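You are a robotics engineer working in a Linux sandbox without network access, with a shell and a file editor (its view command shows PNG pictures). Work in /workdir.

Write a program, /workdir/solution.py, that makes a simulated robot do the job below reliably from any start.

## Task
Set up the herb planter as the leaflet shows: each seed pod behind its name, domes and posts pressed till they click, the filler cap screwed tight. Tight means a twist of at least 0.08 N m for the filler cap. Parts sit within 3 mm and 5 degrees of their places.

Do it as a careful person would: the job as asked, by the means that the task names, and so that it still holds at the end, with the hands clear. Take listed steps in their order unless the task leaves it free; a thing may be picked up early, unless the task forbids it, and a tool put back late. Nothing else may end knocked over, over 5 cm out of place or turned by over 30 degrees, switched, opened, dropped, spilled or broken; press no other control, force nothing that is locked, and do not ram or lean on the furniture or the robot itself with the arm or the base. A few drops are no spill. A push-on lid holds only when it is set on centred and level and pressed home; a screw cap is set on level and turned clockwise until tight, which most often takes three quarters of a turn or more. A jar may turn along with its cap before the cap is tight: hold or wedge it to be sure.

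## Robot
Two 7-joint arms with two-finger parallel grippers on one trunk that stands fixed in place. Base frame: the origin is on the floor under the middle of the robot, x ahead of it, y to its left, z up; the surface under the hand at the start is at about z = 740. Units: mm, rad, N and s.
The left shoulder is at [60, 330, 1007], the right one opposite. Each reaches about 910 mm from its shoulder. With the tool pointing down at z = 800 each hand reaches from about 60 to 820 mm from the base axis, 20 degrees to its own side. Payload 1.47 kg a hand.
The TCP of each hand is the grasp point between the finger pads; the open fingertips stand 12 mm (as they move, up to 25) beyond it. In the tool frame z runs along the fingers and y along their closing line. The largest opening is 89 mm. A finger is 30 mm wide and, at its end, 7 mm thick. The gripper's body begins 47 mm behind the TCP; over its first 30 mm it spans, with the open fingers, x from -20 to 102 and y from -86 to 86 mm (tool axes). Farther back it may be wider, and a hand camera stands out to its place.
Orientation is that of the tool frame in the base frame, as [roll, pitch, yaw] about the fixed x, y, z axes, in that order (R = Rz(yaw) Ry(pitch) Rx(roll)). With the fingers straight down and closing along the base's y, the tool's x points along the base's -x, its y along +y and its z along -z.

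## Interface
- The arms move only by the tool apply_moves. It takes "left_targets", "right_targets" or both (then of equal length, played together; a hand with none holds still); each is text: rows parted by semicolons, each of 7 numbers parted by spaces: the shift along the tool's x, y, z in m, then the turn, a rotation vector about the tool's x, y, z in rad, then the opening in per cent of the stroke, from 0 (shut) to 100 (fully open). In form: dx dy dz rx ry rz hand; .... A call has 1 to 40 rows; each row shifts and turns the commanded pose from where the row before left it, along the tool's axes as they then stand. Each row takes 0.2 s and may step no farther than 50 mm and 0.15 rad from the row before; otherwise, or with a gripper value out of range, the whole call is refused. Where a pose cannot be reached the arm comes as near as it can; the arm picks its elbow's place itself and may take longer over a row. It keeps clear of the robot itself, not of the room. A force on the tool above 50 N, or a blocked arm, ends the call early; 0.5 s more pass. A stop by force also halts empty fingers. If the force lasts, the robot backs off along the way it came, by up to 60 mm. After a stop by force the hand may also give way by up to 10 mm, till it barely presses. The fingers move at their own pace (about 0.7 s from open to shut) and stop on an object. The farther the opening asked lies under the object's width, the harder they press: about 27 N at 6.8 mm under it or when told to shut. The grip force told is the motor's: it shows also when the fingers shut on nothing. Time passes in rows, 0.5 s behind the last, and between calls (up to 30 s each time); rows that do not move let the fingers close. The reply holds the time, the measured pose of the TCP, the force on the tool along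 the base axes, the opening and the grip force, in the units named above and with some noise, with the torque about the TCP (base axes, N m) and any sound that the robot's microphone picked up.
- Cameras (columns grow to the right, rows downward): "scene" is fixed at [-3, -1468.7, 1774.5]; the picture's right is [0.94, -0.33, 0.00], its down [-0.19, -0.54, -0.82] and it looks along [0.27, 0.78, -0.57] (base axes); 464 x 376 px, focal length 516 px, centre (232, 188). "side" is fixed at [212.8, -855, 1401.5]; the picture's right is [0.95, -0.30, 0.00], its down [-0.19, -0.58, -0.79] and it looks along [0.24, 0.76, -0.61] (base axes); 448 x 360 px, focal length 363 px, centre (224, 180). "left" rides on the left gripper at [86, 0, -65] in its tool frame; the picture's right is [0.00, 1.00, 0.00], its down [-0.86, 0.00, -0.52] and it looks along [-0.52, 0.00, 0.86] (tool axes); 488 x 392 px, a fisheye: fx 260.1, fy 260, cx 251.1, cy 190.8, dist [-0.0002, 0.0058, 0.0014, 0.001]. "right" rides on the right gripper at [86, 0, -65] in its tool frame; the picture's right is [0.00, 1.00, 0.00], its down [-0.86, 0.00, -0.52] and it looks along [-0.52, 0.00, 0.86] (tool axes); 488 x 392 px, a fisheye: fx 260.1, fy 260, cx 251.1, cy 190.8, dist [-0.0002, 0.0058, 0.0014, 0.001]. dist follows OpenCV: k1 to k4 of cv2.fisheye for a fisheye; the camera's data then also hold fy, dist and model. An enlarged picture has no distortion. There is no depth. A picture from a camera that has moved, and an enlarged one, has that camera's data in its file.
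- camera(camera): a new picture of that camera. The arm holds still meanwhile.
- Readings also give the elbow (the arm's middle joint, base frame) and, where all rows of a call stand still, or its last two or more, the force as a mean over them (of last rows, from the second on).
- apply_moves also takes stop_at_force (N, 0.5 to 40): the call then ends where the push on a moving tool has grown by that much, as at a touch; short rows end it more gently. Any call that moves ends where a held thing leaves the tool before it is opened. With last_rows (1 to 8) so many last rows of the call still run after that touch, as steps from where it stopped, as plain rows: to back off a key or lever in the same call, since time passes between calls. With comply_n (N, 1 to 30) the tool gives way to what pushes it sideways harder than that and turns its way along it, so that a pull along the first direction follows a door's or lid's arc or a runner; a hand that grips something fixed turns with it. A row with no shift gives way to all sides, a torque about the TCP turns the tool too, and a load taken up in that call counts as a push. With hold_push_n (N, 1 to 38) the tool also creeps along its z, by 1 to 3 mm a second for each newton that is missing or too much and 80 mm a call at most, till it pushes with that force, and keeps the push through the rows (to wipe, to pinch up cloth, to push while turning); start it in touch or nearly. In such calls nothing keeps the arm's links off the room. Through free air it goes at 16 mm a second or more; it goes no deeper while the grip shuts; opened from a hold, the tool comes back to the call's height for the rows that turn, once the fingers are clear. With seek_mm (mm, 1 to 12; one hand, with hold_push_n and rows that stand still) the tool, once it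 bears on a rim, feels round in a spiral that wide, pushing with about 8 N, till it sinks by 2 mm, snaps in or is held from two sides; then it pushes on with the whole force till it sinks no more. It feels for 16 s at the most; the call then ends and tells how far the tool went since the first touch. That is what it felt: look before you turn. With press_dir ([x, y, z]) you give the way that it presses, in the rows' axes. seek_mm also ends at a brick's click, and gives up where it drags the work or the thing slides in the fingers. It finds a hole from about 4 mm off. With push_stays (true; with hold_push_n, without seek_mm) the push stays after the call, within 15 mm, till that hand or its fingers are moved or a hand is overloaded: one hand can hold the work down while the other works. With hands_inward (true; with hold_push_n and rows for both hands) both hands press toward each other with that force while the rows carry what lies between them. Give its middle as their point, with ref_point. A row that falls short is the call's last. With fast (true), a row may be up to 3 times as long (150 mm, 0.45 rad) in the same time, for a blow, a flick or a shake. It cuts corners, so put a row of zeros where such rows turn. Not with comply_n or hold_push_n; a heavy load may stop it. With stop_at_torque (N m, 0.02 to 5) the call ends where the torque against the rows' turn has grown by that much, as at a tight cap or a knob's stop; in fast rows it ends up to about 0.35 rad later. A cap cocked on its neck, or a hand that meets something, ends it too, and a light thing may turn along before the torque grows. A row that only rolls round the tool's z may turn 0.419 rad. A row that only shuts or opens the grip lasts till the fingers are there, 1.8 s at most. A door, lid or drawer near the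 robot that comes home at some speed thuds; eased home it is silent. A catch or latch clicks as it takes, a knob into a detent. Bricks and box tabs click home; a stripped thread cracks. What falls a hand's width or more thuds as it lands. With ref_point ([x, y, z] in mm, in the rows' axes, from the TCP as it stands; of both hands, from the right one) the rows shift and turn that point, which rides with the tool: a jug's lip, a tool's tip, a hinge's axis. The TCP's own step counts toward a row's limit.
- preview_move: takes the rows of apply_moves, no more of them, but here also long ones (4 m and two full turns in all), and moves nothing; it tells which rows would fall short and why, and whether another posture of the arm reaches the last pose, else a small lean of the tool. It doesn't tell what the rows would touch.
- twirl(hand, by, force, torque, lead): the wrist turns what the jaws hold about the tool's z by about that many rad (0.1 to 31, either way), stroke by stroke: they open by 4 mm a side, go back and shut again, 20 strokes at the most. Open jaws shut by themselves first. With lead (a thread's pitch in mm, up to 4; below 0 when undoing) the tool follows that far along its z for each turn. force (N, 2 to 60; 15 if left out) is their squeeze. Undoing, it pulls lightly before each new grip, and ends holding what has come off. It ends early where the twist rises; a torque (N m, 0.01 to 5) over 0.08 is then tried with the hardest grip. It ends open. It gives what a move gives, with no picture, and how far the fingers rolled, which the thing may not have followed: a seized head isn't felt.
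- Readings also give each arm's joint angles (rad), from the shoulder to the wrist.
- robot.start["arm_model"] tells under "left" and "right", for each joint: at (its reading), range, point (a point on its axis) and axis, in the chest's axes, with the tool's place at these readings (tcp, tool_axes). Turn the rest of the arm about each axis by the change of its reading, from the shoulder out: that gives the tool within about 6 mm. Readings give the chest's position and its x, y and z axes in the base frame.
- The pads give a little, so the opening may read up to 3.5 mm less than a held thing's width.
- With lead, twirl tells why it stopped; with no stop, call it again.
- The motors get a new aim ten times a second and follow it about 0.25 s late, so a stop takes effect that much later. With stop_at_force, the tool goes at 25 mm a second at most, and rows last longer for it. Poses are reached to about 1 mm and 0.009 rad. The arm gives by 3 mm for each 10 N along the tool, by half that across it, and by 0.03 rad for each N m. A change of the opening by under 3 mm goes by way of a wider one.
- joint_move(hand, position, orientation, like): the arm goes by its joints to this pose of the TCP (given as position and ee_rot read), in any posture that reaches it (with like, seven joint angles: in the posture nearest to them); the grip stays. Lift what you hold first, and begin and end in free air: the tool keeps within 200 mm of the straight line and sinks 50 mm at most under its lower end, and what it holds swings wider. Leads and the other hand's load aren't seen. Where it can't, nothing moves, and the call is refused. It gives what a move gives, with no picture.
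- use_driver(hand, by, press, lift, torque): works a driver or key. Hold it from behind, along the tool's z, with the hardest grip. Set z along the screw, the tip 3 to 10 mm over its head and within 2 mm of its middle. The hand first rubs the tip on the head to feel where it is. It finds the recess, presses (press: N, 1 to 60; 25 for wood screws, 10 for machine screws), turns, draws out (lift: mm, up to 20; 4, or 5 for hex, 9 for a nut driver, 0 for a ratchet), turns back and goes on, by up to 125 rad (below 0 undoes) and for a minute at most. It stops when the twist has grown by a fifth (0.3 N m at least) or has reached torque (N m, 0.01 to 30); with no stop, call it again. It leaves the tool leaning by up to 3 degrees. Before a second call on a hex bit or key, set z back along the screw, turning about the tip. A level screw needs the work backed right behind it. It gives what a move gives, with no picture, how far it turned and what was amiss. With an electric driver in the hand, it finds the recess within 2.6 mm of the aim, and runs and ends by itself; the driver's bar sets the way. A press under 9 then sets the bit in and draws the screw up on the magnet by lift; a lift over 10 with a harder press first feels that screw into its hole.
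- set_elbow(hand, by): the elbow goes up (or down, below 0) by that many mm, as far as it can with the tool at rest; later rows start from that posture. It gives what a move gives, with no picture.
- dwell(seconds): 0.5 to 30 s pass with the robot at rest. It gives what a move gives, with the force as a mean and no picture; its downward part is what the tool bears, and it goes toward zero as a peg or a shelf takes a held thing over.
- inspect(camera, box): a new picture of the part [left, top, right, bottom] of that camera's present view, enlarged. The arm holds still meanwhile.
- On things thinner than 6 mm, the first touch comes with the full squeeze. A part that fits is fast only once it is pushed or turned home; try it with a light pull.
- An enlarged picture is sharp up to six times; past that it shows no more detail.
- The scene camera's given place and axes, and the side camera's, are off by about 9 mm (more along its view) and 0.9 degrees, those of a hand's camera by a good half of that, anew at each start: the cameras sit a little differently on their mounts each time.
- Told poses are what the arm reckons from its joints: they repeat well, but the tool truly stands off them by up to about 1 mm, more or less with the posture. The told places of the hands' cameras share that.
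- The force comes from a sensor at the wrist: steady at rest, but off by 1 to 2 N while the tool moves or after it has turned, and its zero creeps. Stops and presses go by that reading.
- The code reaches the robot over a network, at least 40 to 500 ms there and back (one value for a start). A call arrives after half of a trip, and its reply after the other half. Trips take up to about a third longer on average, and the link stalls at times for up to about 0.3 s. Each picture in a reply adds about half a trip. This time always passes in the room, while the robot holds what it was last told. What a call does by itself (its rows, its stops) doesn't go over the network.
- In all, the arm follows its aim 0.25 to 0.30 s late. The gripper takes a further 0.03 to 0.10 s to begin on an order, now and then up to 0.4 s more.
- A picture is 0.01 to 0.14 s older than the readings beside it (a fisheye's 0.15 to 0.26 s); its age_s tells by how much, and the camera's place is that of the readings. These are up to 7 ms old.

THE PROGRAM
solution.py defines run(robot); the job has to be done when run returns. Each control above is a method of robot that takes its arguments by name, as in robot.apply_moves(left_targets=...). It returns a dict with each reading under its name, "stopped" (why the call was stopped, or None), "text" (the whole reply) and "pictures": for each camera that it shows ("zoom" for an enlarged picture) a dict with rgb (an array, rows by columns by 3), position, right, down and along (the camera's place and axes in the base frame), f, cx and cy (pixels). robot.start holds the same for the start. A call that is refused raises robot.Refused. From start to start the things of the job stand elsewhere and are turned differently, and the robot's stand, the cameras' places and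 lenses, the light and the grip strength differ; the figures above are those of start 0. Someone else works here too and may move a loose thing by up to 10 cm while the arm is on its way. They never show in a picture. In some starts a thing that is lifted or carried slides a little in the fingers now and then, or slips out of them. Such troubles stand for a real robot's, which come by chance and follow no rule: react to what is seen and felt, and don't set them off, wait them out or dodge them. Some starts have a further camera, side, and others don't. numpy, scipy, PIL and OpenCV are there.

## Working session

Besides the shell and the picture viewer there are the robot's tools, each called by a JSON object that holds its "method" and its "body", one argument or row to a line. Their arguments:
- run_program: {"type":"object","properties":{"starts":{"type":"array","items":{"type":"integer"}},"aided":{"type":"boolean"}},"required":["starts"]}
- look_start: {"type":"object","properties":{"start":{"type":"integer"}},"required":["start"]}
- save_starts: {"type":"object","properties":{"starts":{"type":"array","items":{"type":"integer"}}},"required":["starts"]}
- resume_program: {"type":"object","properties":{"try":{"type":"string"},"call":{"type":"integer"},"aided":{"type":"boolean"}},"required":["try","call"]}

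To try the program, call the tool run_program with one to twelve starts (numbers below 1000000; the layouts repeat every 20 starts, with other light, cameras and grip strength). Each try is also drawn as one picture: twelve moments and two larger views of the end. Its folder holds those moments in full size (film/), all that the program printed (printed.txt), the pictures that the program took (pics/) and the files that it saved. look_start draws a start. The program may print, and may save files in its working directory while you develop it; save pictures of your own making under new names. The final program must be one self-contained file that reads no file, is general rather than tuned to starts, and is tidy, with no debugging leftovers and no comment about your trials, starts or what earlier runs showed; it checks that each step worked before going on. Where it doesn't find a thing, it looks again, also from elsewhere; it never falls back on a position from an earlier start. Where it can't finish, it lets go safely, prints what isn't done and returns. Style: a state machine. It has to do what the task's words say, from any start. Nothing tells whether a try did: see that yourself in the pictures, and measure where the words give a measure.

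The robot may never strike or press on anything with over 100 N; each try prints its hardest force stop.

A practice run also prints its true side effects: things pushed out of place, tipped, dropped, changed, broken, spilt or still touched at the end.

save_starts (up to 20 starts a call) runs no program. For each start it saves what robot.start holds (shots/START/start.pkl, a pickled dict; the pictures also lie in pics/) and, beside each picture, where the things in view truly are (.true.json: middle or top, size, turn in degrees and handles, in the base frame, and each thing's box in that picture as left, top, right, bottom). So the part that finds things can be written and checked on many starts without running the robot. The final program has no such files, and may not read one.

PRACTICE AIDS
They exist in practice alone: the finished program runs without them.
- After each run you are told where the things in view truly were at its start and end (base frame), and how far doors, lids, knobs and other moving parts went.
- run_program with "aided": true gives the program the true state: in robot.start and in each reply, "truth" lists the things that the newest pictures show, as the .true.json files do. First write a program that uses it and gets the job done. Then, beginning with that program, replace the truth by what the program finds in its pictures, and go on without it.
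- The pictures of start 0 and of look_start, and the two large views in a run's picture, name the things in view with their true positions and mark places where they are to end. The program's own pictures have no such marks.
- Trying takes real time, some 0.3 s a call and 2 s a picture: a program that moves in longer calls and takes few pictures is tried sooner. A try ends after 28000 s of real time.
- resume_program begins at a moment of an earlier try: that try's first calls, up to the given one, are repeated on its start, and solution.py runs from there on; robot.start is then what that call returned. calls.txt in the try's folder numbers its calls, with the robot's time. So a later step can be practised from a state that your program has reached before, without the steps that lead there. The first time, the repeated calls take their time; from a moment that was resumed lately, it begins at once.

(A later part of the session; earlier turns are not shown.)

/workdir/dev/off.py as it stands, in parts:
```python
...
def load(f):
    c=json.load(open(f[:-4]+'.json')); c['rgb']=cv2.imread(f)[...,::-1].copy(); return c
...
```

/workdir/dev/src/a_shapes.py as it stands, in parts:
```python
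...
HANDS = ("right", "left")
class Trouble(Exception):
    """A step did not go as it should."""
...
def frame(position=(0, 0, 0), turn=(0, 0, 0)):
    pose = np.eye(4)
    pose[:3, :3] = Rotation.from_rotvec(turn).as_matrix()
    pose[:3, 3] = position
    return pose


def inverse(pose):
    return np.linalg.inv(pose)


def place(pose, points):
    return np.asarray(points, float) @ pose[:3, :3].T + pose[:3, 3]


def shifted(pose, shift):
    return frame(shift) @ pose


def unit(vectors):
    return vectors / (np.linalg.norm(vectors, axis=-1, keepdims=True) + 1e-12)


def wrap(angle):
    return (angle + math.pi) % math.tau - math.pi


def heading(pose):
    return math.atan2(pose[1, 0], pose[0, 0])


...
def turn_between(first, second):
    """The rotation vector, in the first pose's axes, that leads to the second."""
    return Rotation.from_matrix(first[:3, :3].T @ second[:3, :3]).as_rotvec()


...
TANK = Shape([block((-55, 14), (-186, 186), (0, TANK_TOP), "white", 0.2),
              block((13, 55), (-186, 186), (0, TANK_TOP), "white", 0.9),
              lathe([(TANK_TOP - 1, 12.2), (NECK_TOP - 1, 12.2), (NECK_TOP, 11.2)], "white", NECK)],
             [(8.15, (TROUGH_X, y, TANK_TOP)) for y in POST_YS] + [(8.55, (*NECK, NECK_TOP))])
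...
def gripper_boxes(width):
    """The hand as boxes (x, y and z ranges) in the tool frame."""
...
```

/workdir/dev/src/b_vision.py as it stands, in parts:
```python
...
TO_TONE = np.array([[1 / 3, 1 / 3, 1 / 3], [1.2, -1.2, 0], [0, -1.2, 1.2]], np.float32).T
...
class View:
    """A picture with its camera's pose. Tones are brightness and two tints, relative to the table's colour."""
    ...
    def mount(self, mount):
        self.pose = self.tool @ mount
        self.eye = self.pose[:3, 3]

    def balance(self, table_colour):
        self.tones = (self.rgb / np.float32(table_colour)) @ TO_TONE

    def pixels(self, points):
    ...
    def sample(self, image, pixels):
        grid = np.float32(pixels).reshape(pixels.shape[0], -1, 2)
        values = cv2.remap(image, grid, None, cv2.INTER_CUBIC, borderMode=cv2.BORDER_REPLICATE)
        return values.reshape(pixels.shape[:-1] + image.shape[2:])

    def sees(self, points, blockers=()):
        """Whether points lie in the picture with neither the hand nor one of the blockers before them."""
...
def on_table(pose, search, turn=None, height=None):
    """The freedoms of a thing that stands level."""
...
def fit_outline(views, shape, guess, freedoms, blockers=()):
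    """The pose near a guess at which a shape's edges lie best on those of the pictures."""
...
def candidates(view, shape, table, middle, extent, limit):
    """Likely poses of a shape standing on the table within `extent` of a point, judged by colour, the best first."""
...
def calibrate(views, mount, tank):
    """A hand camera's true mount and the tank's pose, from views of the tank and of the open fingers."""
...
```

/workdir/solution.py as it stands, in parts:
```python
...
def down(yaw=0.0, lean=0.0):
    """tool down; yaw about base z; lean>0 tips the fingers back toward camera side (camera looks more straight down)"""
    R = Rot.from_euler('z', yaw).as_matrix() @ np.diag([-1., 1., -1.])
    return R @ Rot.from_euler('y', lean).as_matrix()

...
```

View /workdir/dev/v.png

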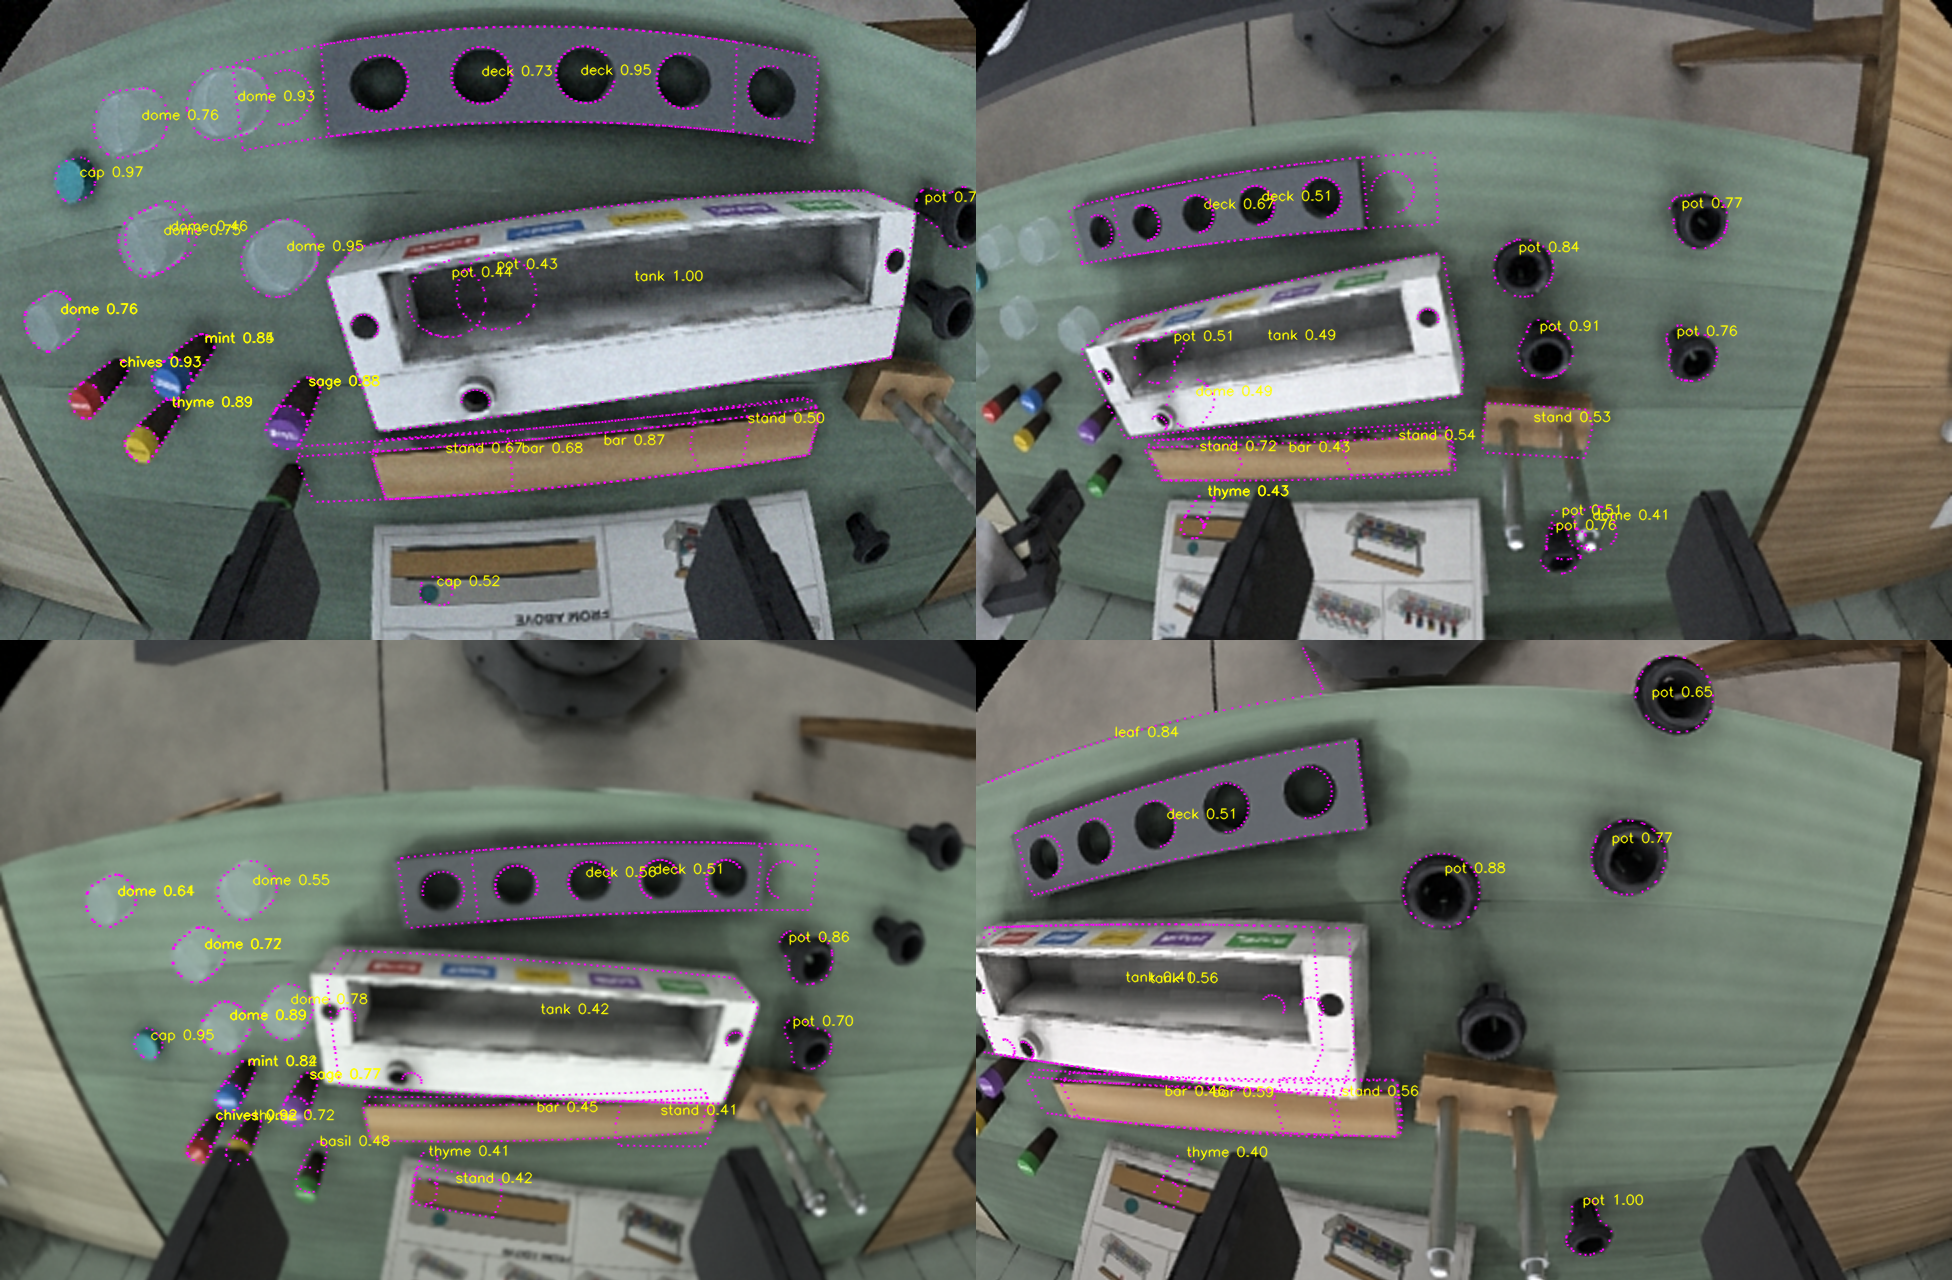

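```bash
cd /workdir/dev; cat > src/c_arm.py <<'E'

# ---------------------------------------------------------------- arms

UPPER_ARM, FOREARM, FOREARM_SKEW = 297.7, 351.2, 0.2225
WRIST_BACK, WRIST_ASIDE = 247.0, 76.0
STROKE = 88.8


def hand_pose(position, yaw, lean=0.0):
    """Fingers down. At yaw 0 the camera is on the robot's side; a lean tips the fingers toward the camera."""
    return frame(position, Z * yaw) @ frame(turn=Y * (math.pi + lean))


def hand_yaw(pose):
    return math.atan2(-pose[0, 1], pose[1, 1])


def blend(first, second, share, swing=0.0):
    """A pose part of the way between two, turning by `swing` about the vertical on the way."""
    rest = turn_between(first, frame(turn=-Z * swing) @ second)
    pose = frame(turn=Z * swing * share) @ first @ frame(turn=rest * share)
    pose[:3, 3] = first[:3, 3] + share * (second[:3, 3] - first[:3, 3])
    return pose


def surface_points(shape, cache={}):
    """Points spread over a shape's surface, to measure distances from."""
    if shape not in cache:
        spacing = 4.0 if (shape.high - shape.low).max() < 100 else 7.0
        found = []
        for piece in shape.pieces:
            for a, b, c in piece.points[ConvexHull(piece.points).simplices]:
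                shares = np.linspace(0, 1, 2 + int(max(np.linalg.norm([b - a, c - a, c - b], axis=1)) / spacing))
                u, v = (share.reshape(-1, 1) for share in np.meshgrid(shares, shares))
                found.append((a + u * (b - a) + v * (c - a))[(u + v <= 1).ravel()])
        points = np.vstack(found)
        points = points[np.argsort(-points[:, 2], kind="stable")]
        cache[shape] = points[np.unique(np.floor(points / spacing), axis=0, return_index=True)[1]]
    return cache[shape]


def box_distance(points, boxes):
    """The least signed distance of any point from any box."""
    if not len(points):
        return np.inf
    boxes = np.asarray(boxes, float)
    beyond = np.abs(points[:, None] - boxes.mean(2)) - np.abs(boxes[..., 1] - boxes[..., 0]) / 2
    return (np.linalg.norm(np.maximum(beyond, 0), axis=2) + np.minimum(beyond.max(2), 0)).min()


class Arm:
    """One arm with its hand and camera."""

    def __init__(self, robot, side):
        self.robot, self.side = robot, side
        self.sign = 1 if side == "left" else -1
        self.reading = robot.start
        self.shoulder = np.add(robot.start["chest position"], robot.start["arm_model"][side]["point"][0])
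        self.opening = STROKE
        self.heard = ""
        picture = robot.start["pictures"][side]
        camera = frame(picture["position"])
        camera[:3, :3] = Rotation.from_matrix(np.transpose([picture[k] for k in ("right", "down", "along")])).as_matrix()
        self.mount = inverse(self.pose) @ camera
        self.table = 740.0
        self.table_colour = None

    @property
    def pose(self):
        turn = Rotation.from_euler("xyz", self.reading[self.side + "_ee_rot"]).as_rotvec()
        return frame(self.reading[self.side + "_position"], turn)

    @property
    def width(self):
        return self.reading[self.side + "_gripper_width"]

    @property
    def force(self):
        return np.array(self.reading[self.side + "_ft_force"])

    @property
    def torque(self):
        return np.array(self.reading[self.side + "_wrist_torque"])

    def posture(self, pose):
        """With the elbow up: the wrist's distance from the shoulder, the hand's roll, and the joints near the hand."""
        axis = pose[:3, 2]
        knee = pose[:3, 3] - WRIST_BACK * axis
        back = self.shoulder - knee
        for _ in range(3):
            aside = unit(back - axis * (back @ axis))
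            wrist = knee + WRIST_ASIDE * aside
            span = np.linalg.norm(self.shoulder - wrist)
            inward = (self.shoulder - wrist) / span
            rise = FOREARM_SKEW + math.acos(np.clip((span ** 2 + FOREARM ** 2 - UPPER_ARM ** 2) / (2 * span * FOREARM), -1, 1))
            back = inward * math.cos(rise) + unit(Z - inward * inward[2]) * math.sin(rise)
        roll = math.atan2(-(aside @ pose[:3, 1]), -(aside @ pose[:3, 0]))
        return span, roll, (pose[:3, 3] - 150 * axis, knee, wrist, wrist + 340 * back)

    def reaches(self, pose):
        span, roll, _ = self.posture(pose)
        return 150 < span < 632 and abs(roll) < 2.7

    def within_reach(self, pose):
        """The pose, drawn toward the shoulder as far as it must be."""
        inward = unit((self.shoulder - pose[:3, 3]) * (1, 1, 0))
        for _ in range(60):
            if self.posture(pose)[0] < 632:
                break
            pose = shifted(pose, 5 * inward)
        return pose

    def clearance(self, pose, width, points, load=None):
        """How far the hand, the forearm and a held part (given in the tool frame) stay from the points."""
        local = place(inverse(pose), points)
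        near = local[(np.abs(local[:, :2]) < 150).all(1) & (local[:, 2] < 65)]
        room = box_distance(near, gripper_boxes(width))
        if load is not None:
            local = place(inverse(load.pose), local)
            near = local[((local > load.shape.low - 40) & (local < load.shape.high + 40)).all(1)]
            room = min(room, box_distance(near, [np.transpose([load.shape.low, load.shape.high])]))
        joints = self.posture(pose)[2]
        high = points[points[:, 2] > min(joint[2] for joint in joints) - 100]
        for first, second, radius in zip(joints, joints[1:], (42, 48, 50)):
            share = np.clip((high - first) @ (second - first) / ((second - first) ** 2).sum(), 0, 1)
            room = min(room, np.linalg.norm(high - first - share[:, None] * (second - first), axis=1)
                       .min(initial=np.inf) - radius)
        return min(room, 40.0)

    def swing(self, first, second, roll=None):
        """The turn about the vertical between two poses that keeps the last joint within its range."""
        def bearing(pose):
            return math.atan2(pose[1, 3] - self.shoulder[1], pose[0, 3] - self.shoulder[0])

        roll = self.posture(first)[1] if roll is None else roll
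        expected = self.posture(second)[1] - roll + bearing(second) - bearing(first)
        return expected + wrap(hand_yaw(second) - hand_yaw(first) - expected)

    @property
    def roll(self):
        return self.sign * self.reading[self.side + "_joint angles"][6]

    def call(self, control, **arguments):
        try:
            reply = getattr(self.robot, control)(**arguments)
        except self.robot.Refused as refusal:
            raise Trouble(f"{control} was refused: {refusal}") from None
        self.reading = reply
        self.heard += reply["text"]
        return reply["stopped"]

    def send(self, steps, **options):
        """Plays steps, each a shift and a turn along the tool's axes; returns why they were stopped, if they were."""
        grip = 100 * min(self.opening / STROKE, 1.0)
        for first in range(0, len(steps), 40):
            rows = "; ".join(" ".join(f"{value:.6f}" for value in (*step[:3] / 1000, *step[3:], grip))
                             for step in np.asarray(steps[first:first + 40], float))
            stopped = self.call("apply_moves", **{self.side + "_targets": rows}, **options)
            if stopped:
                return stopped
        return None

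    def follow(self, poses, rest=0, **options):
        steps = [np.concatenate([place(inverse(first), second[:3, 3]), turn_between(first, second)])
                 for first, second in zip([self.pose, *poses], poses)]
        return self.send(steps + [np.zeros(6)] * rest, **options)

    @staticmethod
    def line(first, second, stride, swing=0.0):
        turn = abs(swing) + np.linalg.norm(turn_between(first, frame(turn=-Z * swing) @ second))
        count = max(1, math.ceil(np.linalg.norm(second[:3, 3] - first[:3, 3]) / stride), math.ceil(turn / 0.14))
        return [blend(first, second, (k + 1) / count, swing) for k in range(count)]

    def slide(self, goal, stride=25.0, **options):
        """Moves straight to a nearby pose."""
        return self.follow(self.line(self.pose, goal, stride), **options)

    def grip(self, opening):
        self.opening = opening
        return self.send([np.zeros(6)] * 2)

    def view(self, box=None):
        """A picture from the hand's camera, or an enlarged one of a box in it."""
        if box is None:
            picture = self.robot.camera(camera=self.side)["pictures"][self.side]
        else:
            picture = self.robot.inspect(camera=self.side, box=box)["pictures"]["zoom"]
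        view = View(picture, self.pose, self.mount, self.width)
        spots = np.stack(np.meshgrid(np.arange(290, 720, 10.0), np.arange(-550, 450, 10.0), [self.table]), -1)
        spots = spots.reshape(-1, 3)
        spots = spots[view.sees(spots)]
        if len(spots) > 50:
            colours = view.sample(cv2.GaussianBlur(view.rgb, (0, 0), 1.5), view.pixels(spots)[None])[0] + 1
            if self.table_colour is None:
                green = colours[:, 1] / (colours[:, 0] + colours[:, 2] + 10)
                self.table_colour = np.median(colours[(green > np.median(green)) & (green < np.percentile(green, 90))], 0)
            tones = colours / self.table_colour @ TO_TONE
            bare = (np.linalg.norm(tones[:, 1:], axis=1) < 0.05 * tones[:, 0]) & (np.abs(np.log(tones[:, 0])) < 0.4)
            if bare.sum() > 100:
                view.balance(self.table_colour * np.median(tones[bare, 0]))
                return view
        view.balance(self.table_colour)
        return view

    def aimed(self, point, yaw, elevation, distance):
        """The tool pose from which the camera looks down on a point."""
        along = self.mount[:3, 2]
        pose = hand_pose(np.zeros(3), yaw, elevation - math.atan2(along[2], -along[0]))
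        return shifted(pose, point - place(pose, self.mount[:3, 3] + distance * along))

E
cat > hook.py <<'E'


class _Rec:
    def __init__(self, robot):
        self._r = robot; self.start = robot.start; self.Refused = robot.Refused; self.log = [('start', {}, robot.start)]
    def __getattr__(self, name):
        def f(**k):
            r = getattr(self._r, name)(**k)
            self.log.append((name, k, r))
            return r
        return f

_run = run
def run(robot):
    import pickle, time
    rec = _Rec(robot); t = time.time()
    try:
        _run(rec)
    finally:
        print('real time', round(time.time() - t), 'cpu', round(time.process_time()), 'calls', len(rec.log))
        pickle.dump(rec.log, open('log.pkl', 'wb'))
E
cat src/a_shapes.py src/b_vision.py src/c_arm.py > ../solution.py; cat >> ../solution.py <<'E'

def run(robot):
    import pickle
    arms = {h: Arm(robot, h) for h in HANDS}; out = []
    def go(a, goal):
        a.send([np.zeros(6)]) if False else None
        goal = a.within_reach(goal)
        st = a.follow(a.line(a.pose, goal, 45, a.swing(a.pose, goal, a.roll)), rest=2)
        print(a.side, st, np.round(a.pose[:3, 3] - goal[:3, 3], 1), np.round(turn_between(a.pose, goal), 3), round(a.posture(goal)[0]), round(a.posture(goal)[1], 2), round(a.roll, 2), a.reading[a.side + '_elbow'])
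    def shot(a, tag):
        v = a.view(); out.append((a.side, tag, v.lens, v.tool, a.mount, a.width, a.table_colour)); return v
    park = lambda a: go(a, hand_pose((330, a.sign * 600, 1080), a.sign * 2.2))
    park(arms['left']); tank = None
    for h in HANDS:
        a = arms[h]; s = a.sign
        if tank is None:
            go(a, a.aimed(np.array([520, -60, 770.]), s * .3, 1.1, 430)); v = shot(a, 'first')
            c = candidates(v, TANK, 740, (500, -50), 250, 2)
            fits = [fit_outline([v], TANK, g, on_table(g, 14, .06, 5.)) for g in c]
            print([(f.quality, f.pose[:3, 3]) for f in fits]); tank = max(fits, key=lambda f: f.quality).pose
        vs = []
        for yaw, el in ((.35, 55), (1.57, 80), (3.14, 80), (4.71, 70)):
            go(a, a.aimed(place(tank, (0, s * 60, 50)), s * yaw, math.radians(el), 330)); vs.append(shot(a, 'cal'))
        m, tank, q = calibrate(vs, a.mount, tank)
        print('cal', q, np.round(m[:3, 3], 2), np.round(turn_between(a.mount, m), 4), np.round(tank[:3, 3], 2), math.degrees(heading(tank)))
        for x, y, yaw, el in ((600, 330, 3.14, 85), (420, 330, 1.57, 85), (680, 100, .45, 50)):
            go(a, a.aimed(np.array([x, tank[1, 3] + s * y, 770.]), s * yaw, math.radians(el), 380)); shot(a, 'side')
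        park(a)
    pickle.dump(out, open('views.pkl', 'wb'))
E
cat hook.py >> ../solution.py
```

```text
(no output)
```

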